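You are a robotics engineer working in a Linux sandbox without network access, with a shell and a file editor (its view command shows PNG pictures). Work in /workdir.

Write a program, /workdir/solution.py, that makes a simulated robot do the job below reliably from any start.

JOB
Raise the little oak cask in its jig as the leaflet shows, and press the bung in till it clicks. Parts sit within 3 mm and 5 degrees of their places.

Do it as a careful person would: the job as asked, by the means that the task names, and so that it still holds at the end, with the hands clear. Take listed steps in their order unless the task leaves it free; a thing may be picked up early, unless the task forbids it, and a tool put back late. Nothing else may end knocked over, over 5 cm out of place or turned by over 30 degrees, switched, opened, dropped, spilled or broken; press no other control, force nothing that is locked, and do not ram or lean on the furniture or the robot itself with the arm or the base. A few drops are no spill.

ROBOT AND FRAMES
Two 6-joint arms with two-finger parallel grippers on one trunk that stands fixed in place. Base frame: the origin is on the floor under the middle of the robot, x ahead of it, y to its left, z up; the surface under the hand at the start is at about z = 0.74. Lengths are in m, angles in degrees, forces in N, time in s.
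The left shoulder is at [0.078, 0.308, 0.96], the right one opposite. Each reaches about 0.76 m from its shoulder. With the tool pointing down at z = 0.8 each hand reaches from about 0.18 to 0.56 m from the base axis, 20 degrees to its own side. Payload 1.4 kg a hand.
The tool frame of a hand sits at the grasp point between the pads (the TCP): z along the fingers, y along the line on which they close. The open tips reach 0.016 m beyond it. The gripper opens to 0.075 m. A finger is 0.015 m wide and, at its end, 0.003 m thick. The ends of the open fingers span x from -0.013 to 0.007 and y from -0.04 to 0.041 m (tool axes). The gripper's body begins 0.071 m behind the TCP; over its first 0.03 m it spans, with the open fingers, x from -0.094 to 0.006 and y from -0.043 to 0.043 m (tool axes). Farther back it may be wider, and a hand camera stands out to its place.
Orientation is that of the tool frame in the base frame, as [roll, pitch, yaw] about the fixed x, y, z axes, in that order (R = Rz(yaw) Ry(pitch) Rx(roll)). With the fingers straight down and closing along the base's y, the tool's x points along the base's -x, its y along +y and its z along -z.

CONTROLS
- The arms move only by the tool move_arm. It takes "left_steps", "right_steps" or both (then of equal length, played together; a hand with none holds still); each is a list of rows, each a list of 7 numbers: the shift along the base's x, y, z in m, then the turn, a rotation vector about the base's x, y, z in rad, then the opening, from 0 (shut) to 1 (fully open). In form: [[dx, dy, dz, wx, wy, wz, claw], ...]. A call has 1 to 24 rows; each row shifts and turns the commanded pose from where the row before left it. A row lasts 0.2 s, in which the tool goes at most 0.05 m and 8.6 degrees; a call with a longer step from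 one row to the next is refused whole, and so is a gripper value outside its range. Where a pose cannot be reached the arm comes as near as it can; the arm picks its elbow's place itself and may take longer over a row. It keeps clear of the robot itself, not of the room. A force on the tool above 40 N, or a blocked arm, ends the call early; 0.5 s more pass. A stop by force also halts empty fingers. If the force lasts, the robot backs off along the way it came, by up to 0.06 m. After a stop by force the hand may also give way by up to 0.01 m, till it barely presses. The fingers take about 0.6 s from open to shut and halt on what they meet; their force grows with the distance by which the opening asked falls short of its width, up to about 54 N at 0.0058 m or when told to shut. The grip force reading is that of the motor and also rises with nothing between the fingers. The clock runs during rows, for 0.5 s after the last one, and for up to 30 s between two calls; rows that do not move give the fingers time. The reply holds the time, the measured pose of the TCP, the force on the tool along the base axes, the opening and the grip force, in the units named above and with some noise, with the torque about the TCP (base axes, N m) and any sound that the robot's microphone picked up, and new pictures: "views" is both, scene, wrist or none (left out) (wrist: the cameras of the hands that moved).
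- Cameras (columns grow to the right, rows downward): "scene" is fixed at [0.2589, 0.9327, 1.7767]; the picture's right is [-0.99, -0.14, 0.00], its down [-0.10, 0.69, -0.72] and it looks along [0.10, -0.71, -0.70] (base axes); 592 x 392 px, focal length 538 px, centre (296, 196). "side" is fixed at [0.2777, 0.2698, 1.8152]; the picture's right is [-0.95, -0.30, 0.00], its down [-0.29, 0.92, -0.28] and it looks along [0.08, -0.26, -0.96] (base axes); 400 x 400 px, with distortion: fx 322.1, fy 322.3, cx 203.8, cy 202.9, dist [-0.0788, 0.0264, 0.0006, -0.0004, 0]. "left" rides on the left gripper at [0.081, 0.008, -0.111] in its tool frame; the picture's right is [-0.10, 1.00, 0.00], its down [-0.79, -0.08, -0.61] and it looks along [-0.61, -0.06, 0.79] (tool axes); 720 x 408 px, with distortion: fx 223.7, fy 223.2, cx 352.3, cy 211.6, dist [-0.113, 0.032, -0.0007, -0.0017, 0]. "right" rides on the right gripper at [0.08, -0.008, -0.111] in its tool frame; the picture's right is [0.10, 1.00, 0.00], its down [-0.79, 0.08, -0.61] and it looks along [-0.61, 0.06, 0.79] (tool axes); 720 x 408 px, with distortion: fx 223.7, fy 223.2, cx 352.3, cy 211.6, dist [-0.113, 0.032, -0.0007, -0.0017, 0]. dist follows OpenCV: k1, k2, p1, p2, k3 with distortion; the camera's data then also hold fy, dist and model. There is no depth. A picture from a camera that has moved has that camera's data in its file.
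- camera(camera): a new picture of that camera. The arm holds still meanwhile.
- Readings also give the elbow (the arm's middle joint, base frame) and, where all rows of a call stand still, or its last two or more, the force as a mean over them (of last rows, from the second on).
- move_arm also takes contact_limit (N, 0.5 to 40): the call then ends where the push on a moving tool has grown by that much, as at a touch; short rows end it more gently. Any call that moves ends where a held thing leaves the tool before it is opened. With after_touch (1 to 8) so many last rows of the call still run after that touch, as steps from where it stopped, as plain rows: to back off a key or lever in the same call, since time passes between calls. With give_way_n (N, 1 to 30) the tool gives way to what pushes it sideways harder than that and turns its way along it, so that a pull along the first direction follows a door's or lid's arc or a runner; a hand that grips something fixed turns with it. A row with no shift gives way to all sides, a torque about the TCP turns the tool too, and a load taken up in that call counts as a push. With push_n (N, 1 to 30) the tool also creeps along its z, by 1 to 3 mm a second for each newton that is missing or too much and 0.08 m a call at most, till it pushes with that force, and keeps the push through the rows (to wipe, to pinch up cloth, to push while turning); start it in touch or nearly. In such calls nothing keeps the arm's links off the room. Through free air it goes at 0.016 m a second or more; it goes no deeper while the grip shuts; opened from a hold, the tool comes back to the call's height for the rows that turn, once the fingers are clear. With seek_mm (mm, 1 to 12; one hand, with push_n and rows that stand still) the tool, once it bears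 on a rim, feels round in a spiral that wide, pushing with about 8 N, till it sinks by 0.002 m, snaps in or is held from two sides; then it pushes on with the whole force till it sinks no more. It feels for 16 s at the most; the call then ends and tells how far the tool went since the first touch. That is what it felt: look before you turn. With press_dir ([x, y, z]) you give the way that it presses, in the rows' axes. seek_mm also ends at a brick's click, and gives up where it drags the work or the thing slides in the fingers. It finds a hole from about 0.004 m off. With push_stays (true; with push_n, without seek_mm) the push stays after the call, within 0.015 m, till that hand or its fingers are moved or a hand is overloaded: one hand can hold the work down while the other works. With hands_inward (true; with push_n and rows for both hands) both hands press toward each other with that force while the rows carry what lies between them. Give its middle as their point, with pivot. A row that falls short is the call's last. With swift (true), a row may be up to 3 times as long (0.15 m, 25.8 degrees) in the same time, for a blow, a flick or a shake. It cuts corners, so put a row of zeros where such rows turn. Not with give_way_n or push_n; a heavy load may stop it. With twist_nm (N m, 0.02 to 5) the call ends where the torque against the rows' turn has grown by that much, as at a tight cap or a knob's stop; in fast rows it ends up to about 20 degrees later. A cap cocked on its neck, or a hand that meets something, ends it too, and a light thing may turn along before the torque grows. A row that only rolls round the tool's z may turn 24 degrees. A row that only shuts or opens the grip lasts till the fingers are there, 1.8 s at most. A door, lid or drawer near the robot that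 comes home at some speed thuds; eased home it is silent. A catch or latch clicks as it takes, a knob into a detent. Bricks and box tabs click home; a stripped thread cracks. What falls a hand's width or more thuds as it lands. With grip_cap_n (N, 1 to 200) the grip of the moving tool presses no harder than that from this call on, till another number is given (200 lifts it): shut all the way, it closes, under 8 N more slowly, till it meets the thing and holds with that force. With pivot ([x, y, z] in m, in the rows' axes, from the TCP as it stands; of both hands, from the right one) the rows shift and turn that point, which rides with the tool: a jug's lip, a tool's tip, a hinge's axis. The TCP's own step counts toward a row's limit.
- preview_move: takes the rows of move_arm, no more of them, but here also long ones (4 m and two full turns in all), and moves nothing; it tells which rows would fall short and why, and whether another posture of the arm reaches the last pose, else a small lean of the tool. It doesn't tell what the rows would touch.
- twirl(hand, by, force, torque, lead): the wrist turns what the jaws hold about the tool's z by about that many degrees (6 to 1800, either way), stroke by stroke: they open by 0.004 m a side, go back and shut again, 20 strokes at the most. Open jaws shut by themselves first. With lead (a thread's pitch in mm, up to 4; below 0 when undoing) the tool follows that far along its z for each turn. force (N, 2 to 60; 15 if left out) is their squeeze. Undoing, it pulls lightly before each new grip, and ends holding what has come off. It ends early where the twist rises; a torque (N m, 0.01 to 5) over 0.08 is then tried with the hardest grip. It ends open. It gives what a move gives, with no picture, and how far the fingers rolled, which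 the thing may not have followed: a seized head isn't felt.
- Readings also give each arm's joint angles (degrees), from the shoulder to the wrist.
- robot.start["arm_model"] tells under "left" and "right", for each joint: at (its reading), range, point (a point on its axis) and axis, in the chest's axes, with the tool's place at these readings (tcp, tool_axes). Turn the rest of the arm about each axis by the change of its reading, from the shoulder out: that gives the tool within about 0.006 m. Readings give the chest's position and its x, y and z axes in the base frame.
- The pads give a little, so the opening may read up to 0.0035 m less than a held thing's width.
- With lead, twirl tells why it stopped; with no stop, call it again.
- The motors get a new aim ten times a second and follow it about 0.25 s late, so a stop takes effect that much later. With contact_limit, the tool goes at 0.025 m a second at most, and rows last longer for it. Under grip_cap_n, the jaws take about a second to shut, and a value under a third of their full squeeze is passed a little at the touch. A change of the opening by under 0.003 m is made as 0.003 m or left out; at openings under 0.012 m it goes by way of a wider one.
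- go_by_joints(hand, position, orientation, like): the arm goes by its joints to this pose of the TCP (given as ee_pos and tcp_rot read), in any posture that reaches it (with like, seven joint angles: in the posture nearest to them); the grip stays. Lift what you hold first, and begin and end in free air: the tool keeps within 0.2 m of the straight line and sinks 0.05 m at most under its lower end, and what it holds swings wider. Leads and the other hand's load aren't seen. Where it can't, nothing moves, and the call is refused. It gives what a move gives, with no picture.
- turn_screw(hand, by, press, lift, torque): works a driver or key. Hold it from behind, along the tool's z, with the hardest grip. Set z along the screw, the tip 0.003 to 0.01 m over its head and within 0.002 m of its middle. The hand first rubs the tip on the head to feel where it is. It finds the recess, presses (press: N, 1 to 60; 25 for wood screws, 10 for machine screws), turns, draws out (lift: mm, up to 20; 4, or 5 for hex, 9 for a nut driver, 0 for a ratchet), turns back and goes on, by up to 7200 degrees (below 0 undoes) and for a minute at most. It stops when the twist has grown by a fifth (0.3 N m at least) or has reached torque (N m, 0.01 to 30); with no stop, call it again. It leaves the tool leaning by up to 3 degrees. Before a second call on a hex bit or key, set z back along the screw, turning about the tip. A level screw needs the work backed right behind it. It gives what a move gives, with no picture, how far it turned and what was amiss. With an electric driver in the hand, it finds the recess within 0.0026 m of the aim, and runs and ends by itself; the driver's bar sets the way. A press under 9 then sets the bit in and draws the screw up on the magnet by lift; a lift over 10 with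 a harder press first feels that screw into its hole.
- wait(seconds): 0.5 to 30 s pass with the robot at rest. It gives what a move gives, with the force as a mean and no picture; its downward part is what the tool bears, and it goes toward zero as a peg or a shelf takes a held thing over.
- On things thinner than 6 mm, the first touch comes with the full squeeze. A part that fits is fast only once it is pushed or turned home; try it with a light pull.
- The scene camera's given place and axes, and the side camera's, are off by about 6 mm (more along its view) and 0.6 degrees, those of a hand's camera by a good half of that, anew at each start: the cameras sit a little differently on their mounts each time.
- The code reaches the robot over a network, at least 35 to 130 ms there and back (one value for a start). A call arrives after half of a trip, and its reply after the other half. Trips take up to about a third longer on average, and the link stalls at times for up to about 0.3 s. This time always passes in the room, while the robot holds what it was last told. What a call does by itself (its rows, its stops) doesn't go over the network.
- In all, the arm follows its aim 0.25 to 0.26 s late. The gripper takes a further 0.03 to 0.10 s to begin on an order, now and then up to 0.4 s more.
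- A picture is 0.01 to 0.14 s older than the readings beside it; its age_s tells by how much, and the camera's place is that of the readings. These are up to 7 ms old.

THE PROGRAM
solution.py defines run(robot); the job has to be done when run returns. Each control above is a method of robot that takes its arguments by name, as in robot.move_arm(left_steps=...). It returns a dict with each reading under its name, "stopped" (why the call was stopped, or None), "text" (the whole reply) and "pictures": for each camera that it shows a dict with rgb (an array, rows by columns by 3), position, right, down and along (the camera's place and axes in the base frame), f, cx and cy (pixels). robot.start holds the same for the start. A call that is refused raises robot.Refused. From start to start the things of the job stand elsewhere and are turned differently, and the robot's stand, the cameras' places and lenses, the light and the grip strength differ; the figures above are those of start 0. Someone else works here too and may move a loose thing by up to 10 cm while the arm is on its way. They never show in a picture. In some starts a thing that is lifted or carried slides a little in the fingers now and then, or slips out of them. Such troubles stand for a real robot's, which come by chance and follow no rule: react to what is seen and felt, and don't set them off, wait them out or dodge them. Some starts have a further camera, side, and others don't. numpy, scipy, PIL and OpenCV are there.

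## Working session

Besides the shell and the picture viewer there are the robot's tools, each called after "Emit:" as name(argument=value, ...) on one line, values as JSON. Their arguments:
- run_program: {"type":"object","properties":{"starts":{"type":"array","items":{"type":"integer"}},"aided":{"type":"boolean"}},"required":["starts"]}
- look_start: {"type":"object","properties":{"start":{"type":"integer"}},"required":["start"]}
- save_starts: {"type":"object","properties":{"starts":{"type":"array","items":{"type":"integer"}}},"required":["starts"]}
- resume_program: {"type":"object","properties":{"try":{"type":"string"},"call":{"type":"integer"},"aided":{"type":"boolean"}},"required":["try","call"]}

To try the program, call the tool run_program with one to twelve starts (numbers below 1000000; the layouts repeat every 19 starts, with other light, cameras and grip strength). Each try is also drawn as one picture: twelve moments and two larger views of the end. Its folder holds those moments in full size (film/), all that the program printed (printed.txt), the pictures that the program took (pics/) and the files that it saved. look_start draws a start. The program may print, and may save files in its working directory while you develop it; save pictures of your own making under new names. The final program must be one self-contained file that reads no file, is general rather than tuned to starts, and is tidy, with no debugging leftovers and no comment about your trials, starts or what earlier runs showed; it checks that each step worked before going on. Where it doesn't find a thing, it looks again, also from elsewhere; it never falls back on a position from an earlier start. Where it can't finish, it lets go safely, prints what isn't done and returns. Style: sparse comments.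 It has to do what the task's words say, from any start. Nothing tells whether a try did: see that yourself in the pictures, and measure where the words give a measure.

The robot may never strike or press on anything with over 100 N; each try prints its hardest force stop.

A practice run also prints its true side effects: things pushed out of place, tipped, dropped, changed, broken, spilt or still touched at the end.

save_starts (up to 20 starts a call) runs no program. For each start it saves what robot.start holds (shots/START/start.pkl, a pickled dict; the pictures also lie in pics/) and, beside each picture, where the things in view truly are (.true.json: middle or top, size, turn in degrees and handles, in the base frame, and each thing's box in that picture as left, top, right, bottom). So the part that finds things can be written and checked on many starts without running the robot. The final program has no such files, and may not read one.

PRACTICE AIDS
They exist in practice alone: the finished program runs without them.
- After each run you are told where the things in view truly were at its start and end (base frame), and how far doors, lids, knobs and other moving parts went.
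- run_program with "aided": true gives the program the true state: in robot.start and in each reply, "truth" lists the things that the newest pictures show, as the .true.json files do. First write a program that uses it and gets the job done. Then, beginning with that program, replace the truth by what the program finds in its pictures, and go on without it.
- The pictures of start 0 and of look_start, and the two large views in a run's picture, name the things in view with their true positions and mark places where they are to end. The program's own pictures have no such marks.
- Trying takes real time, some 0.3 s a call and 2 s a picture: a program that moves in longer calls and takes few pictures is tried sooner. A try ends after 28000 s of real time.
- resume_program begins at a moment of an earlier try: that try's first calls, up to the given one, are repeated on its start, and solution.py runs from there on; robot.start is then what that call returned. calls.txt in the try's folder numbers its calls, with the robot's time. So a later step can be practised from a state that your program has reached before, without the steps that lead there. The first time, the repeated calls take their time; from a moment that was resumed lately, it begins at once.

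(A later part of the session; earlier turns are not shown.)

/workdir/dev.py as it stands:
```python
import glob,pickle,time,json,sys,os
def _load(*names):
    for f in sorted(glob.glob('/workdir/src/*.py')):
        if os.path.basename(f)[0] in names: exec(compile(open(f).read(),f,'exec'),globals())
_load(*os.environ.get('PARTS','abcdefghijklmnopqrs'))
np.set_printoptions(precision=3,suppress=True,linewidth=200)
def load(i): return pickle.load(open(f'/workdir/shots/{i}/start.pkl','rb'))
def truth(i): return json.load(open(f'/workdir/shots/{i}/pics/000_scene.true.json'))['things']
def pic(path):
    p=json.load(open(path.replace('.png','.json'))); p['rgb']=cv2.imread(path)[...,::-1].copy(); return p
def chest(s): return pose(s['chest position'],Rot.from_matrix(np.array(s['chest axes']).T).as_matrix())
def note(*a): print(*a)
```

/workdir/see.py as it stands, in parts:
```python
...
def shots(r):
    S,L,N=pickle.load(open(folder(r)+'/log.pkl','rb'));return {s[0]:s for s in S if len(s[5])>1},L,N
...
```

```bash
cd /workdir; cat see.py; cat tr.py; cat t22.py; cat t24.py; cat t16.py; ls runs; ls runs/025 runs/024 | head -60
```

```text
# see.py run calls [focus kind[:dz] | -] [f] [cols] [nodraw]
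from zv import *
class Un(pickle.Unpickler):
    robot=None
    def find_class(s,m,n): return globals()[n] if n in globals() and m.split('.')[0] not in('numpy','builtins','scipy') else super().find_class(m,n)
    def persistent_load(s,k): return None if k in('robot','reply') else MESH[k]
def folder(r): return glob.glob(f'runs/{r}*')[0]
def state(r,k): return Un(open(f'{folder(r)}/state{k}.pkl','rb')).load()[1]
def shots(r):
    S,L,N=pickle.load(open(folder(r)+'/log.pkl','rb'));return {s[0]:s for s in S if len(s[5])>1},L,N
def picture(r,n,h,S=None):
    fs=sorted(glob.glob(f'{folder(r)}/pics/*_{h}.png'),key=lambda f:int(os.path.basename(f).split('_')[0]))[1:];ns=[k for k in S if S[k][1]==h];return pic(fs[len(fs)-len(ns)+ns.index(n)])
def true(L,n,base=0):
    t=L[n-1-base][1].get('truth') or [];return t['things'] if isinstance(t,dict) else t
MID={'stave':(.004,0,.07),'bung':(0,0,.014),'head':(0,0,.0145),'bottom':(0,0,.017),'small hoop':(0,0,.008),'large hoop':(0,0,.007)}
def error(L,s,t):
    c=apply(t[1],MID[t[0]]);m=[x for x in true(L,s[0]) if t[0] in x['name']]
    if not m: return np.full(3,np.nan),None
    x=min(m,key=lambda x:norm(c-x['centre']));return (c-x['centre'])*1000,x
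def bodies(s):
    th=[]
    for k,T,*_ in s[5]: th.append(Still(MESH[k],T));th[-1].kind=k
    f=Still(hand_mesh(s[4]),s[3]);f.kind='fingers';return th+[f]
def rounded(v):
    v=np.array(v,float)[...,:6];return np.concatenate([v[...,:3].round(4),np.radians(np.degrees(v[...,3:]).round(2))],-1)
if __name__=='__main__':
    a=sys.argv+[None]*5;r=a[1];S,L,N=shots(r);ims=[];cols=int(a[5] or 3)
    for n in eval('['+a[2]+']'):
        n=max(k for k in S if k<=n);s=S[n];p=picture(r,n,s[1],S);th=bodies(s)
        if a[3] in(None,'-'):
            sc=Scene(Lens(p),s[2],[(t.mesh,t.T) for t in th])
            for i,t in enumerate(th): t.points=sc.outline(i)
            im=overlay(p,th[:-1],1.0)
        else:
            k,_,d=a[3].partition(':');T=s[3] if k=='tool' else next(t[1] for t in s[5] if t[4]) if k=='held' else min((t[1] for t in s[5] if t[0].startswith(k)),key=lambda T:norm((T-s[3])[:3,3]))
            d=eval(d or '0');im=zoomed(p,s[2],th,apply(T,np.array(d if np.ndim(d) else (0,0,d))*MM),float(a[4] or 700),draw=not a[6])
        cv2.putText(im,str(n),(4,16),0,.6,(0,255,0),2);ims.append(im)
    grid(ims,cols)
# tr.py run from to kind : true places and estimates, call by call
from see import *
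r=sys.argv[1];a,b=int(sys.argv[2]),int(sys.argv[3]);kind=sys.argv[4]
S,L,N=shots(r)
np.set_printoptions(precision=1,suppress=True,linewidth=220)
for n in range(a,b+1):
    k,rep=L[n-1];h='left' if 'left_steps' in k else 'right'
    line=f"{n} {h[0]} {len(k[h+'_steps']):2d} "+str(np.array(rep[h+'_ee_pos'])*1000)+' w%.1f '%(rep[h+'_width']*1000)+str(np.array(rep[h+'_ft_force']))+' '+str(np.array(rep[h+'_joint angles'])[[0,1,3,4,5,6]])+' '+str(rep['stopped'] or '')[:40]+str(rep.get('heard') or '')
    if n in S:
        s=S[n];ts=[t for t in s[5] if t[0]==kind];t=next((t for t in ts if t[4]),None) or min(ts,key=lambda t:norm((t[1]-s[3])[:3,3]))
        e,x=error(L,s,t);line+='\n      tool '+str(s[3][:3,3]*1000)+' est '+str(apply(t[1],MID[kind])*1000)+' ax '+str(np.degrees(t[1][:2,2]))+' err '+str(e)+' seen %.2f %d'%(t[2],t[3])+(' '+str({k:v for k,v in x.items() if k not in('name','centre','box','size','handles')})[:100] if x else '')
    print(line)
    for x in N:
        if x[0]==n: print('   *',*x[1:])
from see import *
import warnings;warnings.simplefilter('ignore')
OUT=[]
for d in sorted(sum([glob.glob('runs/'+a+'_*') for a in sys.argv[1:]],[])):
    r=d[5:];S,L,N=shots(r);job=state(r,0);taps={t[0]:t for t in pickle.load(open(d+'/taps.pkl','rb'))}
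    for h in 'left','right':
        hand=getattr(job,h);aim=hand.aim;ch=hand.chain;mprev=hand.motor;aprev=ch.ik(aim)
        for i,(k,rep) in enumerate(L):
            if rep['stopped']: break
            if h+'_steps' in k:
                As=[]
                for v in rounded(k[h+'_steps']): aim=nudge(aim,v);As.append(aim)
                qs=ch.ik(np.array(As));hand.misfits=[];m=hand.angles(rep)
                if i+1 in taps and len(qs)==3: OUT.append((mprev,aprev,qs[0],qs[-1],m,hand.torque(m),taps[i+1][3],int(r.split('start')[1])*2+(h=='left')))
                mprev=m;aprev=qs[-1]
pickle.dump(OUT,open('t22.pkl','wb'));print(len(OUT))
import pickle,numpy as np
from dev import *
np.set_printoptions(precision=2,suppress=True,linewidth=250)
O=pickle.load(open('t22.pkl','rb'));m0,a0,kick,rest,m1,tq,want,who=[np.array(x) for x in zip(*O)]
dr=-DROOP*tq;y=m1-m0
ok=np.isfinite(kick+rest+a0).all(1)
j=2;sel=ok&(want[:,j]==0)
print('share moved',np.mean(abs(y[sel,j])>.25),'rms',y[sel,j].std())
for a in -1,0,1:
  for b in -1,0,1:
    s=sel&(np.sign(want[:,1])==a)&(np.sign(want[:,3])==b)
    if s.sum()>5:
        x=(kick-m0-dr)[s,j];c=np.polyfit(x,y[s,j],1)
        print('J2',a,'J4',b,s.sum(),'moved %.2f mean %.2f rms %.2f'%(np.mean(abs(y[s,j])>.25),y[s,j].mean(),np.sqrt(np.mean(y[s,j]**2))),'fit',c,'rest %.2f'%np.std(y[s,j]-np.polyval(c,x)))
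X=np.c_[(kick-m0-dr)[:,2],(a0-m0-dr)[:,2],(kick-m0-dr)[:,[1,3,4,5]],np.ones(len(y))]
for lo,hi in (0,42),(42,52),(52,62),(62,200):
    s=sel&(m0[:,2]>lo)&(m0[:,2]<=hi);c=np.linalg.lstsq(X[s],y[s,j],rcond=None)[0];print(lo,hi,s.sum(),c,y[s,j].std(),(y[s,j]-X[s]@c).std())
for w in np.unique(who):
    s=sel&(who==w);c=np.linalg.lstsq(X[s][:,[0,2,6]],y[s,j],rcond=None)[0];print(w//2,w%2,s.sum(),c,y[s,j].std().round(2),(y[s,j]-X[s][:,[0,2,6]]@c).std().round(2))
for j in range(6):
  for sg in -1,1:
    s=ok&(np.sign(want[:,j])==sg)
    x=(kick-m0-dr)[s,j]*sg;A=np.c_[x,abs(tq[s,j]),np.ones(s.sum())];c=np.linalg.lstsq(A,y[s,j]*sg,rcond=None)[0]
    print('J',j+1,sg,s.sum(),'gain %.2f stiction %.2f + %.2f*load (load %.1f)'%(c[0],-c[2]/c[0],-c[1]/c[0],abs(tq[s,j]).mean()),'rest %.2f'%(y[s,j]*sg-A@c).std(),'err now %.2f %.2f'%(((y-want)[s,j]*sg).mean(),(y-want)[s,j].std()))
from see import *
np.set_printoptions(precision=2,suppress=True,linewidth=250)
# is the commanded pose offset from the tracked aim?
import pickle
OUT=[]
for d in sorted(glob.glob('runs/'+sys.argv[1]+'_*')):
    r=d[5:];S,L,N=shots(r);job=state(r,0)
    for h in 'left','right':
        hand=getattr(job,h);aim=hand.aim;bias=np.zeros(6);ch=hand.chain;segs=[[]];qprev=ch.ik(nudge(aim,-bias));mprev=hand.motor
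        for i,(k,rep) in enumerate(L):
            m=np.array(rep[h+'_joint angles'])[[0,1,3,4,5,6]]
            if h+'_steps' in k:
                qs=[qprev]
                for row in k[h+'_steps']: aim=nudge(aim,rounded(row));qs.append(ch.ik(nudge(aim,-bias)))
                qs=np.array(qs);qprev=qs[-1];rows=np.array(k[h+'_steps'])
                if len(rows)>=7 and np.abs(rows[-3:,:6]).max()<1e-9 and not rep['stopped']:
                    dq=np.diff(qs,axis=0)[:-3];way=np.sign(dq[-1]);mono=np.all(dq[-3:]*way>0,axis=0)&((m-mprev)*way>1.0)
                    pred=qs[-1]-hand.lead(m,way)
                    segs[-1].append((i+1,m-pred,mono,inv(ch.jacobian(m))*spread(1,1),way,m,hand.torque(m)))
            if rep['stopped']: aim=hand.reading(rep);segs.append([]);qprev=ch.ik(nudge(aim,-bias))
            mprev=m
        for s in segs:
            s=[x for x in s if np.isfinite(x[1]).all() and abs(x[1]).max()<6]
            if len(s)<6: continue
            A=np.vstack([x[3][x[2]] for x in s]);b=np.concatenate([x[1][x[2]] for x in s]);j=np.concatenate([np.flatnonzero(x[2]) for x in s])
            w=np.ones(len(b))
            for _ in range(5):
                x=np.linalg.solve(A.T@(A*w[:,None])+np.eye(6)*.01,A.T@(w*b));e=b-A@x;w=1/(1+(e/.5)**2)
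            print(r,h,s[0][0],len(s),'offset',x,'rms before',np.array([np.sqrt(np.mean(b[j==k]**2)) for k in range(6)]),'after',np.array([np.sqrt(np.mean(e[j==k]**2)) for k in range(6)]))
            OUT.append((r,h,s))
pickle.dump(OUT,open('t16.pkl','wb'))
002_start16
003_start16
004_start7
005_start5
005_start7
006_start5
006_start7
007_start7
008_start7
009_start1
009_start12
009_start14
009_start2
009_start3
009_start9
010_start3
011_start3
012_start3
013_start3
014_start3
015_start3
016_start3
017_start3
018_start3
019_start3
020_start1
020_start2
020_start3
020_start5
020_start7
020_start9
021_start1
021_start2
021_start3
021_start5
021_start7
021_start9
022_start0
022_start1
022_start10
022_start2
022_start4
022_start6
022_start8
022_start9
023_start0
023_start1
023_start4
023_start6
023_start8
023_start9
024_start0
024_start10
024_start11
024_start13
024_start15
024_start4
024_start6
024_start8
025_start8
026_start8ls: cannot access 'runs/025': No such file or directory
ls: cannot access 'runs/024': No such file or directory
```

```bash
cd /workdir; ls runs/024_start8 | head -50; head -5 runs/024_start8/calls.txt | cut -c1-400; python3 - <<'E'
from see import *
import collections
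for d in sorted(glob.glob('runs/02[1-4]_*')):
    S,L,N=shots(d[5:])
    for i,(k,rep) in enumerate(L):
        if rep['stopped']: print(d[5:],i+1,rep['stopped'][:230])
print(L[5][1].keys())
E
cat runs/026_start8/printed.txt | cut -c1-700 | head -60
```

```text
calls.txt
film
film.png
log.pkl
notes.txt
pics
printed.txt
solution.py
state0.pkl
state1.pkl
state10.pkl
state11.pkl
state2.pkl
state3.pkl
state4.pkl
state5.pkl
state6.pkl
state7.pkl
state8.pkl
state9.pkl
state99.pkl
taps.pkl
1 3.2 s move_arm
2 7.5 s move_arm
3 8.3 s move_arm
4 14.7 s move_arm
5 15.4 s move_arm
021_start1 769 stopped in row 4 (right hand): the arm was blocked (hand on something outside); the commanded pose is now the measured one
021_start1 780 stopped in row 4 (right hand): the arm was blocked (hand on something outside); the commanded pose is now the measured one
021_start1 798 stopped in row 4 (right hand): the arm was blocked (hand on something outside); the commanded pose is now the measured one
021_start1 813 stopped in row 4 (right hand): the arm was blocked (hand on something outside); the commanded pose is now the measured one
021_start3 160 stopped in row 6 (left hand): the held thing left the tool; the commanded pose is now the measured one
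021_start3 193 stopped in row 11 (left hand): the held thing left the tool; the commanded pose is now the measured one
021_start7 95 stopped in row 7 (left hand): the held thing left the tool; the commanded pose is now the measured one
021_start9 769 stopped in row 4 (right hand): the arm was blocked (hand on something outside); the commanded pose is now the measured one
021_start9 781 stopped in row 4 (right hand): the arm was blocked (hand on something outside); the commanded pose is now the measured one
021_start9 807 stopped in row 3 (right hand): the arm was blocked (hand on something outside); the commanded pose is now the measured one
021_start9 824 stopped in row 3 (right hand): the arm was blocked (hand on something outside); the commanded pose is now the measured one
022_start0 109 stopped in row 1 (right hand): the arm was blocked (hand on something outside); the commanded pose is now the measured one
022_start0 129 stopped in row 3 (right hand): the arm was blocked (hand on something outside); the commanded pose is now the measured one
022_start0 151 stopped in row 3 (right hand): the arm was blocked (hand on something outside); the commanded pose is now the measured one
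022_start0 167 stopped in row 3 (right hand): the arm was blocked (hand on something outside); the commanded pose is now the measured one
022_start0 197 stopped in row 3 (right hand): the arm was blocked (hand on something outside); the commanded pose is now the measured one
022_start1 126 stopped in row 3 (right hand): the arm was blocked (hand on something outside); the commanded pose is now the measured one
022_start1 151 stopped in row 3 (right hand): the arm was blocked (hand on something outside); the commanded pose is now the measured one
022_start1 168 stopped in row 3 (right hand): the arm was blocked (hand on something outside); the commanded pose is now the measured one
022_start1 186 stopped in row 3 (right hand): the arm was blocked (hand on something outside); the commanded pose is now the measured one
022_start1 203 stopped in row 3 (right hand): the arm was blocked (hand on something outside); the commanded pose is now the measured one
022_start10 117 stopped in row 3 (right hand): the arm was blocked; the commanded pose is now the measured one
022_start10 132 stopped in row 3 (right hand): the arm was blocked; the commanded pose is now the measured one
022_start10 156 stopped in row 3 (right hand): the arm was blocked; the commanded pose is now the measured one
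022_start10 172 stopped in row 3 (right hand): the arm was blocked (hand on something outside); the commanded pose is now the measured one
022_start10 205 stopped in row 3 (right hand): the arm was blocked (hand on something outside); the commanded pose is now the measured one
022_start2 104 stopped in row 3 (right hand): the arm was blocked (hand on something outside); the commanded pose is now the measured one
022_start2 134 stopped in row 3 (right hand): the arm was blocked (hand on something outside); the commanded pose is now the measured one
022_start2 154 stopped in row 3 (right hand): the arm was blocked (hand on something outside); the commanded pose is now the measured one
022_start2 182 stopped in row 3 (right hand): the arm was blocked (hand on something outside); the commanded pose is now the measured one
022_start2 212 stopped in row 3 (right hand): the arm was blocked (hand on something outside); the commanded pose is now the measured one
022_start4 102 stopped in row 3 (right hand): the arm was blocked; the commanded pose is now the measured one
022_start6 26 stopped in row 7 (right hand): the held thing left the tool; the commanded pose is now the measured one
022_start6 123 stopped in row 3 (right hand): the arm was blocked; the commanded pose is now the measured one
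022_start6 137 stopped in row 4 (right hand): the force on the tool passed its limit at 40 N (the readings are from after the stop); the commanded pose is now the measured one
022_start6 228 stopped in row 3 (right hand): the arm was blocked (hand on something outside); the commanded pose is now the measured one
022_start6 245 stopped in row 3 (right hand): the force on the tool passed its limit at 40 N (the readings are from after the stop); the commanded pose is now the measured one
022_start6 263 stopped in row 3 (right hand): the arm was blocked (hand on something outside); the commanded pose is now the measured one
022_start6 283 stopped in row 3 (right hand): the arm was blocked (hand on something outside); the commanded pose is now the measured one
022_start9 117 stopped in row 3 (right hand): the arm was blocked (hand on something outside); the commanded pose is now the measured one
022_start9 147 stopped in row 3 (right hand): the arm was blocked (hand on something outside); the commanded pose is now the measured one
022_start9 166 stopped in row 3 (right hand): the arm was blocked (hand on something outside); the commanded pose is now the measured one
022_start9 196 stopped in row 3 (right hand): the arm was blocked (hand on something outside); the commanded pose is now the measured one
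022_start9 216 stopped in row 3 (right hand): the arm was blocked (hand on something outside); the commanded pose is now the measured one
023_start8 59 stopped in row 1 (right hand): the held thing left the tool; the commanded pose is now the measured one
024_start0 807 stopped in row 3 (right hand): the held thing left the tool; the commanded pose is now the measured one
024_start11 77 stopped in row 8 (right hand): the held thing left the tool; the commanded pose is now the measured one
024_start11 100 stopped in row 6 (right hand): the held thing left the tool; the commanded pose is now the measured one
024_start11 117 stopped in row 8 (right hand): the held thing left the tool; the commanded pose is now the measured one
024_start11 710 stopped in row 9 (right hand): the held thing left the tool; the commanded pose is now the measured one
024_start15 783 stopped in row 3 (right hand): the arm was blocked; the commanded pose is now the measured one
024_start4 829 stopped in row 3 (right hand): the arm was blocked; the commanded pose is now the measured one
024_start6 829 stopped in row 3 (right hand): the arm was blocked; the commanded pose is now the measured one
024_start8 235 stopped in row 8 (right hand): the held thing left the tool; the commanded pose is now the measured one
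dict_keys(['stopped', 'time_s', 'left_ee_pos', 'left_tcp_rot', 'left_ft_force', 'left_mean force', 'left_wrist_torque', 'left_width', 'left_grip_force', 'left_joint angles', 'left_elbow', 'right_ee_pos', 'right_tcp_rot', 'right_ft_force', 'right_mean force', 'right_wrist_torque', 'right_width', 'right_grip_force', 'right_joint angles', 'right_elbow', "right joints allow a turn about the tool's z of", 'chest position', 'chest axes', 'truth'])
[0, 0.0003, 0, 0, 0, 0] [0, 0, 0, 0, 0, 0.003] 1 [0.2832, 0.4282, 0.9784] [180.0, -1.0, -179.5] [0.2818, -0.1797, 1.0138] [179.2, -0.2, -176.9]
[0, 0.0003, 0, 0, 0, 0] [0, 0, 0, 0, 0, 0.003] 1 [0.2818, 0.4342, 0.9782] [-180.0, -1.1, -179.4] [0.2811, -0.1797, 1.0139] [179.2, -0.1, -172.8]
[0, 4e-05, 0, 0, 0, 0] [0, 0, 0, 0, 0, 4e-05] 15 [0.2846, 0.4378, 0.9797] [179.8, -0.6, -179.2] [0.2816, -0.1778, 1.0143] [179.1, 0.1, -172.3]
[0, 6e-05, 0, 0, 0, 0] [0, 0, 0, 0, 0, 6e-05] 15 [0.284, 0.4704, 0.9788] [179.8, -0.6, -179.4] [0.2818, -0.1775, 1.0141] [179.2, 0.0, -172.2]
[0, 0.00014, 0, 0, 0, 0] [0, 0, 0, 0, 0, 0.00014] 10 [0.2844, 0.4949, 0.9798] [179.7, -0.5, -179.4] [0.2818, -0.1787, 1.0142] [179.2, 0.0, -169.9]
[0, 0.0003, 0, 0, 0, 0] [0, 0, 0, 0, 0, 0.003] 1 [0.2851, 0.5016, 0.9787] [179.8, -0.7, -179.5] [0.2818, -0.1801, 1.0138] [179.2, 0.0, -166.2]
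```

```bash
cd /workdir; export OMP_NUM_THREADS=1; python3 t16.py '02[1-4]' 2>&1 | cut -c1-190 | awk '$3>10' | head -60
```

```text
numpy/_core/fromnumeric.py:3860: RuntimeWarning: Mean of empty slice.
  return _methods._mean(a, axis=axis, dtype=dtype,
numpy/_core/_methods.py:144: RuntimeWarning: invalid value encountered in scalar divide
  ret = ret.dtype.type(ret / rcount)
021_start3 left 163 10 offset [ 0.86 -0.2   2.21  0.06 -0.32 -0.  ] rms before [0.11 0.26 0.58 0.42 0.24 0.25] after [0.06 0.24 0.39 0.39 0.19 0.24]
021_start7 left 98 17 offset [-0.8  -1.13  0.07 -0.09  0.11 -0.05] rms before [0.1  0.37 0.59 0.47 0.12 0.22] after [0.1  0.35 0.56 0.43 0.15 0.17]
021_start7 right 193 9 offset [-0.85  0.19 -0.1   0.03 -0.24  0.24] rms before [0.12 1.73 1.53 2.22 0.52 0.88] after [0.1  1.46 1.38 1.74 0.51 0.73]
022_start10 right 118 6 offset [-0.91 -0.08 -1.82 -0.12  0.3   0.07] rms before [0.05 0.33 0.08 0.93 0.35 0.04] after [0.03 0.24 0.07 0.84 0.34 0.04]
022_start10 right 133 6 offset [-0.65 -0.49 -0.62 -0.27  0.17 -0.08] rms before [0.07 0.23 0.18 0.76 0.19 0.13] after [0.06 0.24 0.14 0.59 0.03 0.  ]
022_start10 right 157 7 offset [-3.06 -1.54 -1.29 -0.26  0.93  0.19] rms before [0.15 0.47 0.36 1.19 0.42 0.06] after [0.08 0.14 0.16 0.17 0.16 0.1 ]
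022_start4 right 103 6 offset [-2.31 -1.49 -2.62 -0.52  0.28  1.27] rms before [ nan 0.62 1.27 0.79 0.04  nan] after [ nan 0.8  0.55 0.8  0.01  nan]
022_start6 right 29 20 offset [-0.09  0.73  0.1   0.02  0.09 -0.02] rms before [0.22 0.24 0.35 0.3  0.16 0.15] after [0.21 0.22 0.31 0.27 0.13 0.14]
022_start6 right 124 6 offset [-0.33 -0.18 -2.73 -0.05  0.38  0.2 ] rms before [ nan 0.6  0.41 0.27 0.3  0.14] after [ nan 0.31 0.43 0.21 0.19 0.09]
022_start6 right 138 12 offset [-0.39 -0.37  0.6   0.02  0.05 -0.08] rms before [0.01 0.22 0.31 0.36 0.19 0.19] after [0.02 0.17 0.3  0.33 0.2  0.16]
024_start0 left 824 12 offset [-0.65 -0.3   0.73 -0.06  0.01  0.06] rms before [0.13 0.24 0.33 0.56 0.13 0.18] after [0.13 0.18 0.33 0.54 0.13 0.13]
024_start0 right 810 16 offset [ 0.16 -0.08  1.15 -0.08 -0.2   0.12] rms before [0.15 0.26 0.3  0.24 0.14 0.16] after [0.13 0.21 0.24 0.24 0.16 0.14]
024_start11 left 155 54 offset [ 0.12 -0.11  0.37  0.02 -0.04  0.06] rms before [0.12 0.22 0.43 0.38 0.21 0.21] after [0.11 0.22 0.43 0.37 0.22 0.19]
024_start11 right 80 9 offset [ 0.64  0.13  1.05  0.19 -0.08 -0.06] rms before [0.01 0.24 0.26 0.18 0.21 0.15] after [0.07 0.19 0.21 0.18 0.22 0.16]
024_start11 right 103 6 offset [ 1.08  0.46  0.72  0.32 -0.19  0.04] rms before [0.08 0.29 0.14 0.41 0.07 0.22] after [0.02 0.18 0.2  0.16 0.03 0.1 ]
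024_start11 right 120 52 offset [ 0.12 -0.13  0.74 -0.06 -0.09  0.06] rms before [0.08 0.35 0.37 0.32 0.13 0.17] after [0.08 0.35 0.37 0.3  0.13 0.16]
024_start11 right 713 47 offset [-0.19 -0.36  0.18  0.02 -0.05  0.01] rms before [0.08 0.25 0.26 0.29 0.21 0.14] after [0.1  0.21 0.24 0.27 0.22 0.12]
024_start4 left 908 12 offset [ 0.06 -0.06  1.55 -0.11 -0.31  0.03] rms before [0.12 0.32 0.37 0.3  0.12 0.17] after [0.13 0.14 0.34 0.22 0.07 0.15]
024_start4 right 832 26 offset [ 3.24  1.35  3.94  0.33 -1.22  0.18] rms before [0.28 0.37 0.68 0.86 0.41 0.27] after [0.25 0.25 0.42 0.29 0.52 0.23]
024_start6 right 832 11 offset [-2.34 -1.27 -3.6  -0.66  0.68  0.77] rms before [ nan 1.01 1.2  0.84  nan  nan] after [ nan 0.8  1.18 0.69  nan  nan]
024_start8 left 380 21 offset [ 0.47  0.32  2.92 -0.17 -0.4   0.03] rms before [0.11 0.49 0.65 0.35 0.2  0.14] after [0.08 0.3  0.64 0.37 0.15 0.17]
024_start8 right 238 26 offset [ 0.16 -0.18  1.31  0.08 -0.08  0.01] rms before [0.09 0.21 0.42 0.37 0.2  0.16] after [0.12 0.18 0.38 0.37 0.22 0.18]
```

```bash
cd /workdir; for r in 024_start4 024_start6 024_start15 023_start1 023_start9; do echo == $r; awk '/STEP 22/{f=1} f' runs/$r/notes.txt | cut -c1-170 | head -32; done; cat bias.py
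```

```text
== 024_start4
775 STEP 22 ('bung',) 206
775 plan 0.02075 right bung [ 631.9 -427.6] lean 34 [  -0.   -0. -100.]
789 grip bung [-0.1 -0.  -0.3  0.  -1.6 -0. ] 0.0264
791 held bung 0.9313 62 0.0264 [   0.2   -2.1   36.4 -108.3  109.6   33. ]
792 way [0.] [  0.   0. -10.] [  0.   0. -10.] [  0.   0. -10.] [60.2 55.6 50.2]
794 held bung 0.9293 66 0.0264 [   0.3   -2.2   37.2 -109.6  110.9   31.2]
798 stair 22 [-0.8 -0.8 -1.1 -0.3  0.1  0.3] 0.9668
815 stair 14 [-2.   2.8  8.6 -0.9  0.2  0.2] 0.9855
817 press 3 [-5.8, -2.5, -0.3] [540.5 -48.1 951.2] [27.1 48.1 44.4 59.2 90.9 10.5] 
818 press 5 [-7.1, -3.2, 3.4] [540.6 -47.8 949.7] [27.1 48.7 43.5 59.8 90.9 10.5] 
819 press 7 [-7.2, -4.0, 5.3] [541.  -47.6 949.1] [27.2 49.7 41.8 61.  91.  10.5] 
820 press 9 [-4.0, -2.1, 8.1] [541.6 -47.7 948.5] [27.2 50.7 39.8 62.3 91.  10.5] 
821 press 11 [-2.8, -2.6, 9.7] [542.2 -47.8 948. ] [27.2 51.9 37.7 63.7 91.  10.5] 
822 press 13 [-1.3, -0.9, 11.8] [544.  -46.5 946.6] [27.2 53.2 35.6 64.7 91.1 10.5] 
823 press 15 [-5.3, -3.4, 11.3] [549.3 -45.1 939.2] [27.1 55.5 33.  65.1 91.3 10.5] 
824 press 17 [-4.7, -2.6, 16.3] [550.7 -45.2 938.2] [27.1 56.7 30.9 66.2 91.4 10.5] 
825 press 19 [-2.6, -1.1, 20.4] [551.2 -45.7 936.4] [27.  58.5 27.7 68.2 91.4 10.4] 
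826 press 21 [-4.2, -1.6, 21.0] [551.7 -45.7 935.7] [27.  59.7 25.4 69.5 91.4 10.4] 
827 press 23 [-2.7, -0.9, 24.8] [552.4 -45.4 935.2] [27.  61.  23.  70.7 91.4 10.4] 
828 press 25 [-4.4, -1.4, 24.5] [553.4 -45.1 933.6] [27.  63.6 18.1 73.3 91.4 10.4] 
833 setback the bung has not clicked
833 plan 0.4563 right bung [541.9 -48.1] lean 34 [ 0.  0. 10.]
852 grip bung [ 1.1 -0.  -0.2  0.   0.6  0. ] 0.0268
854 held bung 0.6195 64 0.0268 [  -0.    -2.8   33.7 -107.2  107.3   33.7]
855 way [0.] [0. 0. 0.] [0. 0. 0.] [0. 0. 0.] [66.  61.9 57.2]
857 held bung 0.6339 62 0.0268 [   0.    -3.    33.7 -106.9  107.    33.9]
859 regained head 0.4968 0.9515 [-1.1 -2.7 14.5 -1.6 -1.  -0.1]
861 regained head 0.1772 0.8006 [-3.5 -3.7 16.  -1.3 -0.9 -1.1]
861 stair 22 [ -0.1   4.2 -14.8   0.    1.5   1.3] 0.629
862 regained head 0.2091 0.935 [-0.8 -0.8  4.2 -0.5 -0.4 -1.5]
867 regained head 0.1921 0.9478 [-3.5 -3.  10.  -1.8 -0.4  3.3]
872 regained head 0.16 0.9503 [-4.9 -2.2 11.8 -1.  -0.7  3.8]
== 024_start6
783 STEP 22 ('bung',) 205
783 plan 0.02034 right bung [ 501.9 -444.2] lean 34 [  -0.   -0. -110.]
795 grip bung [ 0.6  0.   0.5 -0.  -0.1  0. ] 0.0264
797 held bung 0.9573 57 0.0264 [   0.3   -5.    34.9 -107.8  108.6   32.5]
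798 way [0.] [0. 0. 0.] [0. 0. 0.] [0. 0. 0.] [64.5 60.3 55.4]
801 held bung 0.9782 57 0.0264 [   0.5   -5.8   35.4 -107.7  109.5   32.4]
803 stair 22 [-0.3 -0.1  0.3  0.3  0.1  0.1] 0.9637
815 stair 14 [-0.7 -0.5  2.3 -1.   1.1  0.7] 0.8603
817 press 3 [-3.2, -1.3, 3.0] [532.6 -56.8 948.7] [26.8 41.1 57.4 49.  87.2 -0.7] 
818 press 5 [-5.3, -2.5, 3.8] [532.3 -56.3 947.8] [26.9 41.4 57.  49.3 87.2 -0.7] 
819 press 7 [-3.1, -2.3, 6.0] [532.2 -56.5 947.2] [26.9 41.5 57.  49.4 87.2 -0.7] 
820 press 9 [-5.4, -2.3, 7.3] [532.2 -56.4 946.4] [26.9 41.7 56.8 49.6 87.2 -0.7] 
821 press 11 [-4.2, -2.7, 10.7] [532.6 -56.4 945.7] [26.9 42.2 56.  50.2 87.3 -0.7] 
822 press 13 [-3.0, -2.1, 13.4] [532.8 -55.9 945.2] [26.9 43.  54.5 51.3 87.2 -0.7] 
823 press 15 [-4.9, -1.2, 14.4] [532.9 -56.5 944.3] [26.9 43.5 53.8 52.  87.2 -0.8] 
824 press 17 [-1.3, -0.3, 17.3] [532.8 -56.3 943.5] [26.9 43.6 53.7 52.1 87.2 -0.8] 
825 press 19 [-3.3, -0.9, 19.3] [533.7 -56.1 942.3] [26.9 44.1 53.2 52.3 87.2 -0.8] 
826 press 21 [-2.8, -1.4, 17.4] [540.9 -51.9 934.1] [26.9 45.8 52.2 50.9 87.1 -0.8] 
827 press 23 [-5.6, -1.8, 22.3] [541.2 -51.9 930.4] [26.9 47.  50.8 52.  87.1 -0.8] 
828 press 25 [-5.0, -1.5, 24.0] [540.4 -51.9 924.2] [26.9 48.5 49.2 53.5 87.1 -0.8] 
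833 setback the bung has not clicked
833 plan 0.43 right bung [538.5 -52.9] lean 34 [0. 0. 0.]
848 grip bung [ 0.8 -0.   0.9 -0.   0.2  0. ] 0.0267
850 held bung 0.7359 46 0.0267 [   0.1   -4.1   33.5 -108.   107.5   32.1]
854 setback it is jammed, or barely in the fingers
854 plan 0.6828 right bung [537.  -54.9] lean 34 [0. 0. 0.]
878 setback a pose was out of reach
878 FAIL Failed('no way to take a part to its place') [('attempt', 1681), ('stop', 1654), ('carry', 1498), ('fetch', 1474)]
== 024_start15
746 STEP 22 ('bung',) 232
746 plan 0.03483 right bung [ 528.2 -457.4] lean 34 [ 0.  0. 70.]
756 grip bung [ 0.6 -0.   1.1  0.   0.3  0. ] 0.0263
758 held bung 0.9224 59 0.0263 [ -0.2   5.3  35.4 108.8 108.3 -31.9]
759 way [0.1] [  0.   0. 180.] [  0.   0. 180.] [  0.   0. 180.] [58.  53.2 47.5]
762 held bung 0.9151 59 0.0263 [ -0.2   6.2  35.9 109.4 108.1 -31.7]
764 stair 22 [-0.2 -0.2  1.5 -0.6  0.2  0.1] 0.9591
770 stair 14 [0.4 0.3 1.  0.  0.  0.3] 0.8981
772 press 3 [-0.6, -0.9, 3.3] [532.3 -57.6 949.3] [26.3 43.1 54.5 52.1 88.1  1.3] 
773 press 5 [1.8, 1.1, 9.4] [532.1 -57.8 948.5] [26.3 43.1 54.7 52.  88.2  1.3] 
774 press 7 [-3.1, -1.2, 6.6] [532.  -57.5 948. ] [26.4 43.2 54.6 52.1 88.2  1.3] 
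775 press 9 [-2.9, -0.9, 9.6] [531.8 -57.5 947.6] [26.4 43.2 54.6 52.1 88.2  1.3] 
776 press 11 [-3.5, -1.2, 10.3] [531.5 -57.5 947.1] [26.4 43.3 54.6 52.2 88.3  1.3] 
777 press 13 [-1.9, -0.6, 13.3] [531.1 -57.7 946.4] [26.5 43.4 54.5 52.4 88.3  1.3] 
778 press 15 [-1.1, -0.3, 15.2] [530.5 -58.1 945.9] [26.5 43.4 54.5 52.5 88.3  1.2] 
779 press 17 [-3.2, -1.7, 17.1] [530.5 -58.1 945.2] [26.5 43.8 53.9 53.1 88.4  1.2] 
780 press 19 [-2.2, -0.6, 18.4] [531.2 -58.2 943.8] [26.5 44.3 53.2 53.5 88.4  1.2] 
781 press 21 [1.5, 0.4, 19.3] [538.7 -54.8 934.1] [26.5 46.1 52.6 51.8 88.5  1.2] 
782 press 23 [-3.0, -1.9, 22.9] [539.4 -53.8 929.2] [26.6 46.8 52.4 51.6 88.5  1.2] 
787 setback the bung has not clicked
787 FAIL Failed('no way to take a part to its place') [('attempt', 1681), ('stop', 1654), ('carry', 1498), ('fetch', 1474)]
== 023_start1
== 023_start9
from see import *
print([x for x in truth(0) if 'bung' in x['name'] or 'head' in x['name']])
for d in sorted(glob.glob('runs/02[2-9]_*')):
    r=d[5:]
    if sys.argv[1:] and r[:3] not in sys.argv[1:]: continue
    S,L,N=pickle.load(open(d+'/log.pkl','rb'));S={s[0]:s for s in S if len(s[5])>1}
    for n in [x[0] for x in N if x[1]=='stair' and x[2] in(14,22,20) and any(t[4] and t[0]=='bung' for t in S[max(k for k in S if k<=x[0])][5])][:2]:
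        s=S[max(k for k in S if k<=n)];b=next(t for t in s[5] if t[0]=='bung');h=next(t for t in s[5] if t[0]=='head')
        eb,eh=error(L,s,b)[0],error(L,s,h)[0];ray=b[1][:3,3]-s[2][:3,3];dist=norm(ray);ray/=dist
        print(r,n,'bung',eb.round(1),'head',eh.round(1),'rel',(eb-eh).round(1),'along %.1f'%((eb-eh)@ray),'dist %.0f'%(dist*1000),'seen %.2f %.2f'%(b[2],h[2]))
```

```bash
cd /workdir; export OMP_NUM_THREADS=1; python3 bias.py 2>&1 | cut -c1-220; ls runs/023_start1 runs/022_start1 | head -50; for r in 023_start1 023_start9 023_start0; do echo == $r; tail -n 32 runs/$r/notes.txt | cut -c1-170; done
```

```text
[{'name': 'cask head', 'centre': [0.413, -0.118, 0.754], 'size': [0.105, 0.105, 0.029], 'yaw': -84.0, 'tilt': 0, 'foot_top_z': [0.74, 0.769], 'box': [275, 180, 313, 205]}, {'name': 'bung', 'centre': [0.482, -0.475, 0.754
022_start0 65 bung [ 3.2  5.9 -1.5] head [1.8 4.8 0.7] rel [ 1.3  1.1 -2.2] along 2.7 dist 164 seen 0.82 0.92
022_start1 83 bung [-3.1 -0.4 -1.8] head [-5.5 -1.3  0.6] rel [ 2.4  0.9 -2.4] along 3.5 dist 174 seen 0.92 0.80
022_start10 97 bung [ 0.8 -8.   0.5] head [ 0.2 -7.9  0.7] rel [ 0.6 -0.1 -0.2] along 0.5 dist 155 seen 0.76 0.92
022_start10 125 bung [ 0.4 -7.4  0.3] head [-1.1 -8.2  0.5] rel [ 1.5  0.8 -0.2] along 1.7 dist 155 seen 0.64 0.93
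022_start2 65 bung [-5.4  3.2  1. ] head [-5.8  2.2  0.7] rel [0.4 1.  0.3] along 0.7 dist 151 seen 0.77 0.76
022_start4 78 bung [ 2.4  1.  -1.8] head [-1.2 -0.4  0.7] rel [ 3.6  1.4 -2.5] along 4.5 dist 161 seen 0.87 0.83
022_start6 101 bung [-2.4 -3.4 -0.5] head [-4.9 -4.4  0.7] rel [ 2.5  1.1 -1.2] along 2.9 dist 165 seen 0.86 0.83
022_start6 131 bung [-3.  -3.3 -1.3] head [-6.5 -5.3  1.3] rel [ 3.5  1.9 -2.6] along 4.7 dist 166 seen 0.72 0.90
022_start8 87 bung [-2.1 -4.7 -1.3] head [-4.5 -6.   0.7] rel [ 2.5  1.3 -2. ] along 3.4 dist 165 seen 0.91 0.84
022_start9 72 bung [ 3.5  2.4 -1.5] head [1.4 1.2 0.6] rel [ 2.1  1.1 -2.1] along 3.2 dist 165 seen 0.94 0.79
023_start0 67 bung [ 3.3  4.4 -1.5] head [1.3 3.5 0.7] rel [ 2.   0.9 -2.2] along 3.1 dist 165 seen 0.99 0.94
023_start0 74 bung [ 2.8  4.8 -1.5] head [1.3 3.7 0.8] rel [ 1.5  1.1 -2.2] along 2.9 dist 165 seen 0.81 0.88
023_start1 104 bung [-3.4  0.9 -1.7] head [-4.9  0.   0.6] rel [ 1.5  0.9 -2.3] along 2.8 dist 166 seen 0.91 0.76
023_start1 114 bung [-3.   1.3 -1.6] head [-4.9  0.2  0.7] rel [ 2.   1.1 -2.3] along 3.2 dist 166 seen 0.86 0.78
023_start4 68 bung [ 2.3  0.3 -1.8] head [-1.1 -2.2  2.7] rel [ 3.4  2.5 -4.5] along 6.1 dist 159 seen 0.97 0.85
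023_start4 80 bung [ 2.3  0.1 -2.2] head [-1.1 -2.1  2.2] rel [ 3.4  2.2 -4.5] along 5.9 dist 158 seen 0.85 0.87
023_start6 79 bung [-2.6 -2.1 -1.4] head [-5.4 -4.   2.3] rel [ 2.8  1.9 -3.7] along 4.9 dist 170 seen 0.90 0.88
023_start6 83 bung [-2.7 -2.1 -1.1] head [-5.2 -4.   2.1] rel [ 2.5  1.9 -3.2] along 4.4 dist 170 seen 0.92 0.88
023_start9 67 bung [ 3.5  2.8 -2.4] head [1.7 1.2 0.6] rel [ 1.8  1.6 -3.1] along 3.8 dist 165 seen 0.88 0.81
023_start9 70 bung [ 3.7  2.4 -1.6] head [1.6 1.3 0.7] rel [ 2.1  1.1 -2.3] along 3.3 dist 165 seen 0.86 0.76
024_start15 764 bung [-1.  -2.1 -2.4] head [-4.  -4.  -0.4] rel [ 3.1  1.9 -2. ] along 4.1 dist 162 seen 0.96 0.92
024_start15 770 bung [-1.6 -1.9 -2.9] head [-4.1 -4.  -0.4] rel [ 2.6  2.2 -2.5] along 4.2 dist 163 seen 0.90 0.94
024_start4 798 bung [ 2.9  2.4 -2.9] head [-1.2  0.9 -0.3] rel [ 4.1  1.5 -2.6] along 5.0 dist 155 seen 0.97 0.92
024_start4 815 bung [ 2.   2.5 -3.3] head [-1.2  0.7 -0.3] rel [ 3.2  1.8 -2.9] along 4.7 dist 154 seen 0.99 0.90
024_start6 803 bung [-1.8 -2.  -2.5] head [-4.5 -4.1 -0.4] rel [ 2.7  2.1 -2.2] along 4.0 dist 167 seen 0.96 0.95
024_start6 815 bung [-2.  -1.8 -2.5] head [-4.6 -4.1 -0.3] rel [ 2.6  2.2 -2.2] along 4.1 dist 167 seen 0.86 0.96
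Traceback (most recent call last):
  File "/workdir/bias.py", line 6, in <module>
    S,L,N=pickle.load(open(d+'/log.pkl','rb'));S={s[0]:s for s in S if len(s[5])>1}
                      ~~~~^^^^^^^^^^^^^^^^^^^
FileNotFoundError: [Errno 2] No such file or directory: 'runs/025_start8/log.pkl'
runs/022_start1:
calls.txt
film
film.png
log.pkl
notes.txt
pics
printed.txt
solution.py
state0.pkl
state1.pkl
state2.pkl
state3.pkl
state99.pkl
taps.pkl

runs/023_start1:
calls.txt
film
film.png
log.pkl
notes.txt
pics
printed.txt
solution.py
state0.pkl
state1.pkl
state2.pkl
state3.pkl
state4.pkl
taps.pkl
== 023_start1
47 plan 3.649e-05 right head [ 372.9 -111.1] lean 25 [  0.   0. 120.]
58 grip head [ 0.7 -0.   0.5 -0.   0.3 -0. ] 0.0386
60 held head 0.9371 279 0.0386 [  1.4   2.4  35.4 113.5 112.7 -24.9]
61 way [0.] [  0.   0. 120.] [  0.   0. 120.] [  0.   0. 120.] [66.5 63.3 58.8]
63 held head 0.9457 289 0.0386 [  1.5   2.3  35.3 114.1 112.  -25.3]
65 stair 48 [ 0.3  1.3 -1.1  0.3 -0.1  0.3] 0.9444
69 stair 17 [-0.1 -0.3 -0.3  0.  -0.1  0.4] 0.9313
78 stair 3 [-0.1 -0.1 -0.9  0.1 -0.2 -0. ] 0.9294
82 let go head 0.8117 257 [ 0.3 -1.6  0.1 -0.  -0.  -0. ]
82 STEP 2 () 71
82 plan 0.0008062 right bung [ 504.4 -459.7] lean 25 [  -0.   -0. -100.]
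96 grip bung [ 1.4  0.   0.6  0.  -0.5  0. ] 0.0264
98 held bung 0.9111 61 0.0264 [  -1.    -3.1   38.6 -114.7  114.6   23.3]
99 way [0.] [  0.   0. 180.] [  0.   0. 180.] [  0.   0. 180.] [58.5 56.4 53.8]
102 held bung 0.9733 56 0.0264 [  -1.    -4.    39.4 -114.4  114.2   23.6]
104 stair 22 [-1.1 -0.   0.2 -0.4  0.4 -0.2] 0.9112
114 stair 14 [-0.2 -0.2  0.2 -0.9  0.4  0.2] 0.8568
117 press 3 [-1.2, -1.9, 3.0] [533.6 -49.6 822.4] [27.8 56.7 57.6 41.5 89.3 -2.5] [ 0.3  1.1 12.5] [0.2 0.6] 1.349 0.9245 0.803 [1.2 0.8 0.2]
119 press 5 [-5.8, -2.5, 5.0] [533.7 -49.7 822.4] [27.8 56.9 57.2 41.9 89.2 -2.5] [ 0.3  0.9 12.5] [0.2 0.4] 1.388 0.9603 0.7573 [1.2 0.8 0.2]
121 press 7 [-4.4, -2.1, 6.2] [534.  -49.6 822.3] [27.7 57.1 57.  42.  89.2 -2.5] [ 0.4  0.6 12.3] [0.1 0.1] 1.457 0.9705 0.7865 [1.2 0.8 0.2]
123 press 9 [-0.9, -0.8, 8.6] [534.1 -49.4 822.3] [27.8 57.3 56.8 42.2 89.3 -2.5] [ 0.3  0.4 12.2] [ 0.1 -0.1] 1.502 0.9739 0.7675 [1.2 0.9 0.2]
125 press 11 [-1.9, -0.6, 8.0] [534.8 -49.1 814.8] [27.9 58.3 56.7 41.6 89.3 -2.5] [ 0.3 -1.7  4.8] [ 0.1 -2.5] 2.264 0.8907 0.6925 [-0.4 -0.2  0.2]
127 press 13 [4.0, 2.7, 11.6] [534.8 -49.2 814.1] [27.9 58.2 57.  41.3 89.3 -2.5] [ 0.1 -2.5  4.1] [-0.  -3.3] 2.094 0.9267 0.8437 [-1.2 -0.5  0.3]
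129 press 15 [3.9, 1.6, 13.8] [534.7 -49.4 813.6] [27.8 58.1 57.3 41.1 89.3 -2.6] [-0.2 -2.6  3.7] [-0.2 -3.4] 2.124 0.9651 0.7679 [-1.4 -0.6  0.3]
131 press 17 [2.7, 1.3, 14.9] [534.7 -49.3 813.2] [27.8 58.2 57.4 41.1 89.3 -2.6] [-0.  -2.6  3.4] [-0.1 -3.4] 2.245 0.9311 0.8853 [-1.5 -0.7  0.3]
133 press 19 [2.5, 1.2, 18.0] [534.8 -49.4 812.6] [27.7 58.2 57.6 40.9 89.3 -2.6] [-0.1 -2.5  2.9] [-0.2 -3.3] 2.22 0.9257 0.8883 [-1.5 -0.6  0.3]
134 pressed 21 [1.7, 0.2, 18.5] snap
136 pressed [  0.   -2.1  -0.6  -0.2  -2.8 178.8]
140 let go bung 0.9573 59 [ 0.2  1.2  0.1 -1.8 -0.4 -0. ]
140 STEP 3 () 90
142 examined bung 0.9263 55 [-0.3 -1.2 -0.2] 1.655
142 STEP 4 () 91
== 023_start9
14 STEP 1 ('head',) 25
14 plan 0.0002381 right head [ 425.5 -120.8] lean 25 [  0.   0. 120.]
25 grip head [-0.3  0.   0.2 -0.   0.3 -0. ] 0.0388
27 held head 0.8575 285 0.0388 [ -0.    3.1  34.6 113.6 112.3 -25.9]
28 way [0.] [  0.   0. 120.] [  0.   0. 120.] [  0.   0. 120.] [71.7 68.7 64.4]
30 held head 0.9453 287 0.0388 [  0.1   3.1  34.7 114.  111.6 -26.4]
32 stair 48 [ 0.2  1.  -1.2  0.2 -0.1  0.6] 0.9331
36 stair 17 [-0.1 -0.4 -0.1 -0.2 -0.1  0.1] 0.9287
41 stair 3 [-0.1  0.2 -1.2  0.2 -0.   0.5] 0.9185
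45 let go head 0.7153 254 [-0.1 -1.5  0.  -0.  -0.  -0.3]
45 STEP 2 () 33
45 plan 0.0002263 right bung [ 492.3 -461.3] lean 25 [  -0.   -0. -110.]
59 grip bung [ 0.1  0.  -0.5  0.  -0.1  0. ] 0.0262
61 held bung 0.9728 57 0.0262 [   0.1   -5.    37.3 -113.4  114.2   24.7]
62 way [0.] [  0.   0. 180.] [  0.   0. 180.] [  0.   0. 180.] [67.1 65.3 63.1]
65 held bung 0.9823 52 0.0262 [   0.2   -5.5   38.1 -113.5  114.9   24.3]
67 stair 22 [-0.6  0.1 -2.6 -0.2 -0.1  0.1] 0.8846
70 stair 14 [-0.   0.1 -1.8 -0.3 -0.2  0.2] 0.8562
73 press 3 [-1.7, -0.7, 1.2] [540.3 -50.4 820.2] [28.6 52.8 64.5 36.9 90.1 -4.2] [ 0.  -0.1 11.9] [ 0.1 -0.1] 0.2627 0.9257 0.8063 [1.2 0.5 0.2]
75 press 5 [-1.5, -0.3, 3.6] [540.7 -50.2 819.4] [28.5 52.9 64.5 36.7 90.1 -4.2] [ 0.1 -0.6 11.2] [ 0.1 -0.6] 0.1083 0.9371 0.7784 [1.1 0.5 0.2]
77 press 7 [2.6, 1.2, 4.9] [541.4 -49.5 816.7] [28.6 53.2 64.7 36.1 90.  -4.2] [ 0.3 -2.7  8.5] [ 0.3 -2.5] 0.5586 0.9163 0.7726 [0.3 0.2 0.2]
79 press 9 [5.4, 1.8, 6.1] [540.  -50.4 812.6] [28.5 53.1 65.8 35.2 90.  -4.2] [ 0.3 -2.5  4.4] [ 0.2 -2.3] 0.4275 0.9579 0.8193 [-0.9 -0.5  0.2]
81 press 11 [4.9, 2.3, 8.8] [539.9 -50.3 811.9] [28.5 53.1 66.2 34.8 90.  -4.1] [ 0.5 -2.9  3.8] [ 0.4 -2.6] 0.6126 0.958 0.9039 [-1.3 -0.7  0.3]
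83 press 13 [3.1, 1.5, 10.2] [539.9 -50.4 811.6] [28.5 53.  66.6 34.4 90.  -4.2] [ 0.2 -2.9  3.4] [ 0.2 -2.6] 0.8932 0.9563 0.8132 [-1.4 -0.7  0.3]
85 press 15 [3.1, 1.8, 12.9] [539.7 -50.4 811.2] [28.5 53.  66.9 34.2 89.9 -4.1] [ 0.3 -3.1  2.9] [ 0.2 -2.6] 1.305 0.9577 0.8396 [-1.4 -0.8  0.3]
87 press 17 [2.8, 1.6, 14.1] [539.6 -50.4 811. ] [28.5 52.9 67.2 34.  89.9 -4.1] [ 0.3 -3.1  2.8] [ 0.2 -2.5] 1.485 0.9252 0.8312 [-1.4 -0.7  0.3]
88 pressed 19 [0.7, 1.4, 15.0] snap
90 pressed [   0.3   -3.2   -1.2    0.    -3.  -179.2]
94 let go bung 0.9524 59 [ 0.   0.6  0.6  1.1 -0.1  0. ]
94 STEP 3 () 48
96 examined bung 0.9546 57 [-0.  -0.8 -0.2] 0.45
96 STEP 4 () 49
== 023_start0
14 plan 0.0003546 right head [ 415.  -114.8] lean 25 [  0.   0. 120.]
23 grip head [ 1.7 -0.   0.1  0.   0.6  0. ] 0.0386
25 held head 0.878 295 0.0386 [ -0.    1.7  35.5 112.8 112.7 -25.7]
26 way [0.] [  0.   0. 120.] [  0.   0. 120.] [  0.   0. 120.] [68.6 65.3 60.7]
28 held head 0.9468 297 0.0386 [ -0.1   1.6  35.4 112.6 112.8 -25.9]
30 stair 48 [-0.6  1.  -1.2  0.6  0.1 -0.1] 0.9517
34 stair 17 [ 0.3  0.2  0.8  0.1 -0.   0. ] 0.9033
40 stair 3 [-0.   0.3 -1.  -0.1  0.2  0.3] 0.933
44 let go head 0.8696 264 [ 0.3 -0.8  0.1 -0.  -0.   0.1]
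44 STEP 2 () 33
44 plan 0.0003915 right bung [ 485.5 -469.4] lean 25 [  -0.   -0. -110.]
56 grip bung [ 0.4  0.   0.4  0.  -0.5  0. ] 0.026
58 held bung 0.983 57 0.026 [   0.    -5.1   38.  -114.   114.4   24.1]
59 way [0.] [  0.   0. 180.] [  0.   0. 180.] [  0.   0. 180.] [62.9 60.8 58.3]
62 held bung 0.9904 55 0.026 [  -0.    -5.5   38.5 -113.4  114.6   23.9]
67 stair 22 [ 0.6  1.   2.3  0.5 -0.1  0.1] 0.9892
74 stair 14 [-0.3 -0.4  0.3 -0.3 -0.1  0.3] 0.812
77 press 3 [-5.9, -3.6, 2.1] [538.4 -48.2 821.9] [28.3 54.4 60.7 41.2 90.3 -5.1] [ 0.3  1.5 12.9] [0.4 1.2] 0.8201 0.9206 0.9207 [0.6 0.4 0.3]
79 press 5 [-4.8, -2.0, 2.8] [539.9 -47.5 818.6] [28.2 55.1 60.1 41.1 90.3 -5.1] [ 0.3 -1.4  9.6] [ 0.3 -1.7] 0.8252 0.9464 0.8861 [-0.4 -0.2  0.3]
81 press 7 [1.8, 1.5, 3.9] [539.9 -47.6 818.6] [28.2 55.1 60.2 41.1 90.2 -5.1] [ 0.3 -1.8  9.4] [ 0.2 -2.1] 0.6783 0.9543 0.8581 [-0.6 -0.4  0.3]
83 press 9 [1.7, 0.5, 4.9] [537.5 -48.8 815. ] [28.2 55.1 60.9 40.9 90.2 -5.1] [ 0.1 -1.   5.8] [ 0.2 -1.4] 0.9339 0.9155 0.7961 [-2.4 -1.2  0.3]
85 press 11 [0.4, 0.7, 6.9] [537.5 -48.7 814.5] [28.2 55.2 61.  40.8 90.2 -5.1] [-0.  -1.8  5.2] [ 0.1 -2.2] 1.031 0.9613 0.9329 [-3.1 -1.4  0.3]
87 press 13 [2.9, 1.8, 10.3] [537.4 -48.6 813.6] [28.3 55.2 61.3 40.6 90.3 -5.1] [ 0.  -1.9  4.3] [ 0.1 -2.2] 0.9457 0.984 0.9114 [-3.3 -1.4  0.4]
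89 press 15 [3.3, 1.9, 13.0] [537.3 -48.7 813. ] [28.3 55.3 61.5 40.5 90.2 -5.1] [-0.1 -1.8  3.7] [-0.  -2.2] 0.9591 0.9568 0.9594 [-3.3 -1.4  0.4]
91 press 17 [2.4, 1.1, 15.5] [537.2 -48.8 812.3] [28.3 55.2 61.8 40.3 90.2 -5.1] [-0.1 -1.8  3. ] [-0.1 -2.1] 0.7887 0.9915 0.9417 [-3.3 -1.4  0.4]
93 press 19 [0.7, 0.7, 17.2] [537.3 -48.7 812.1] [28.4 55.3 61.8 40.4 90.2 -5.1] [-0.  -1.9  2.8] [-0.1 -2.2] 0.746 0.9925 0.9495 [-3.3 -1.5  0.4]
94 pressed 21 [1.3, 0.5, 18.0] snap
96 pressed [ -0.1  -0.9  -0.4  -0.1  -0.9 179.3]
100 let go bung 0.9698 47 [-0.3  0.3 -0.4 -0.3 -0.4  0. ]
100 STEP 3 () 49
102 examined bung 0.964 43 [ 0.1 -0.5 -0.5] 0.4498
102 STEP 4 () 50
```

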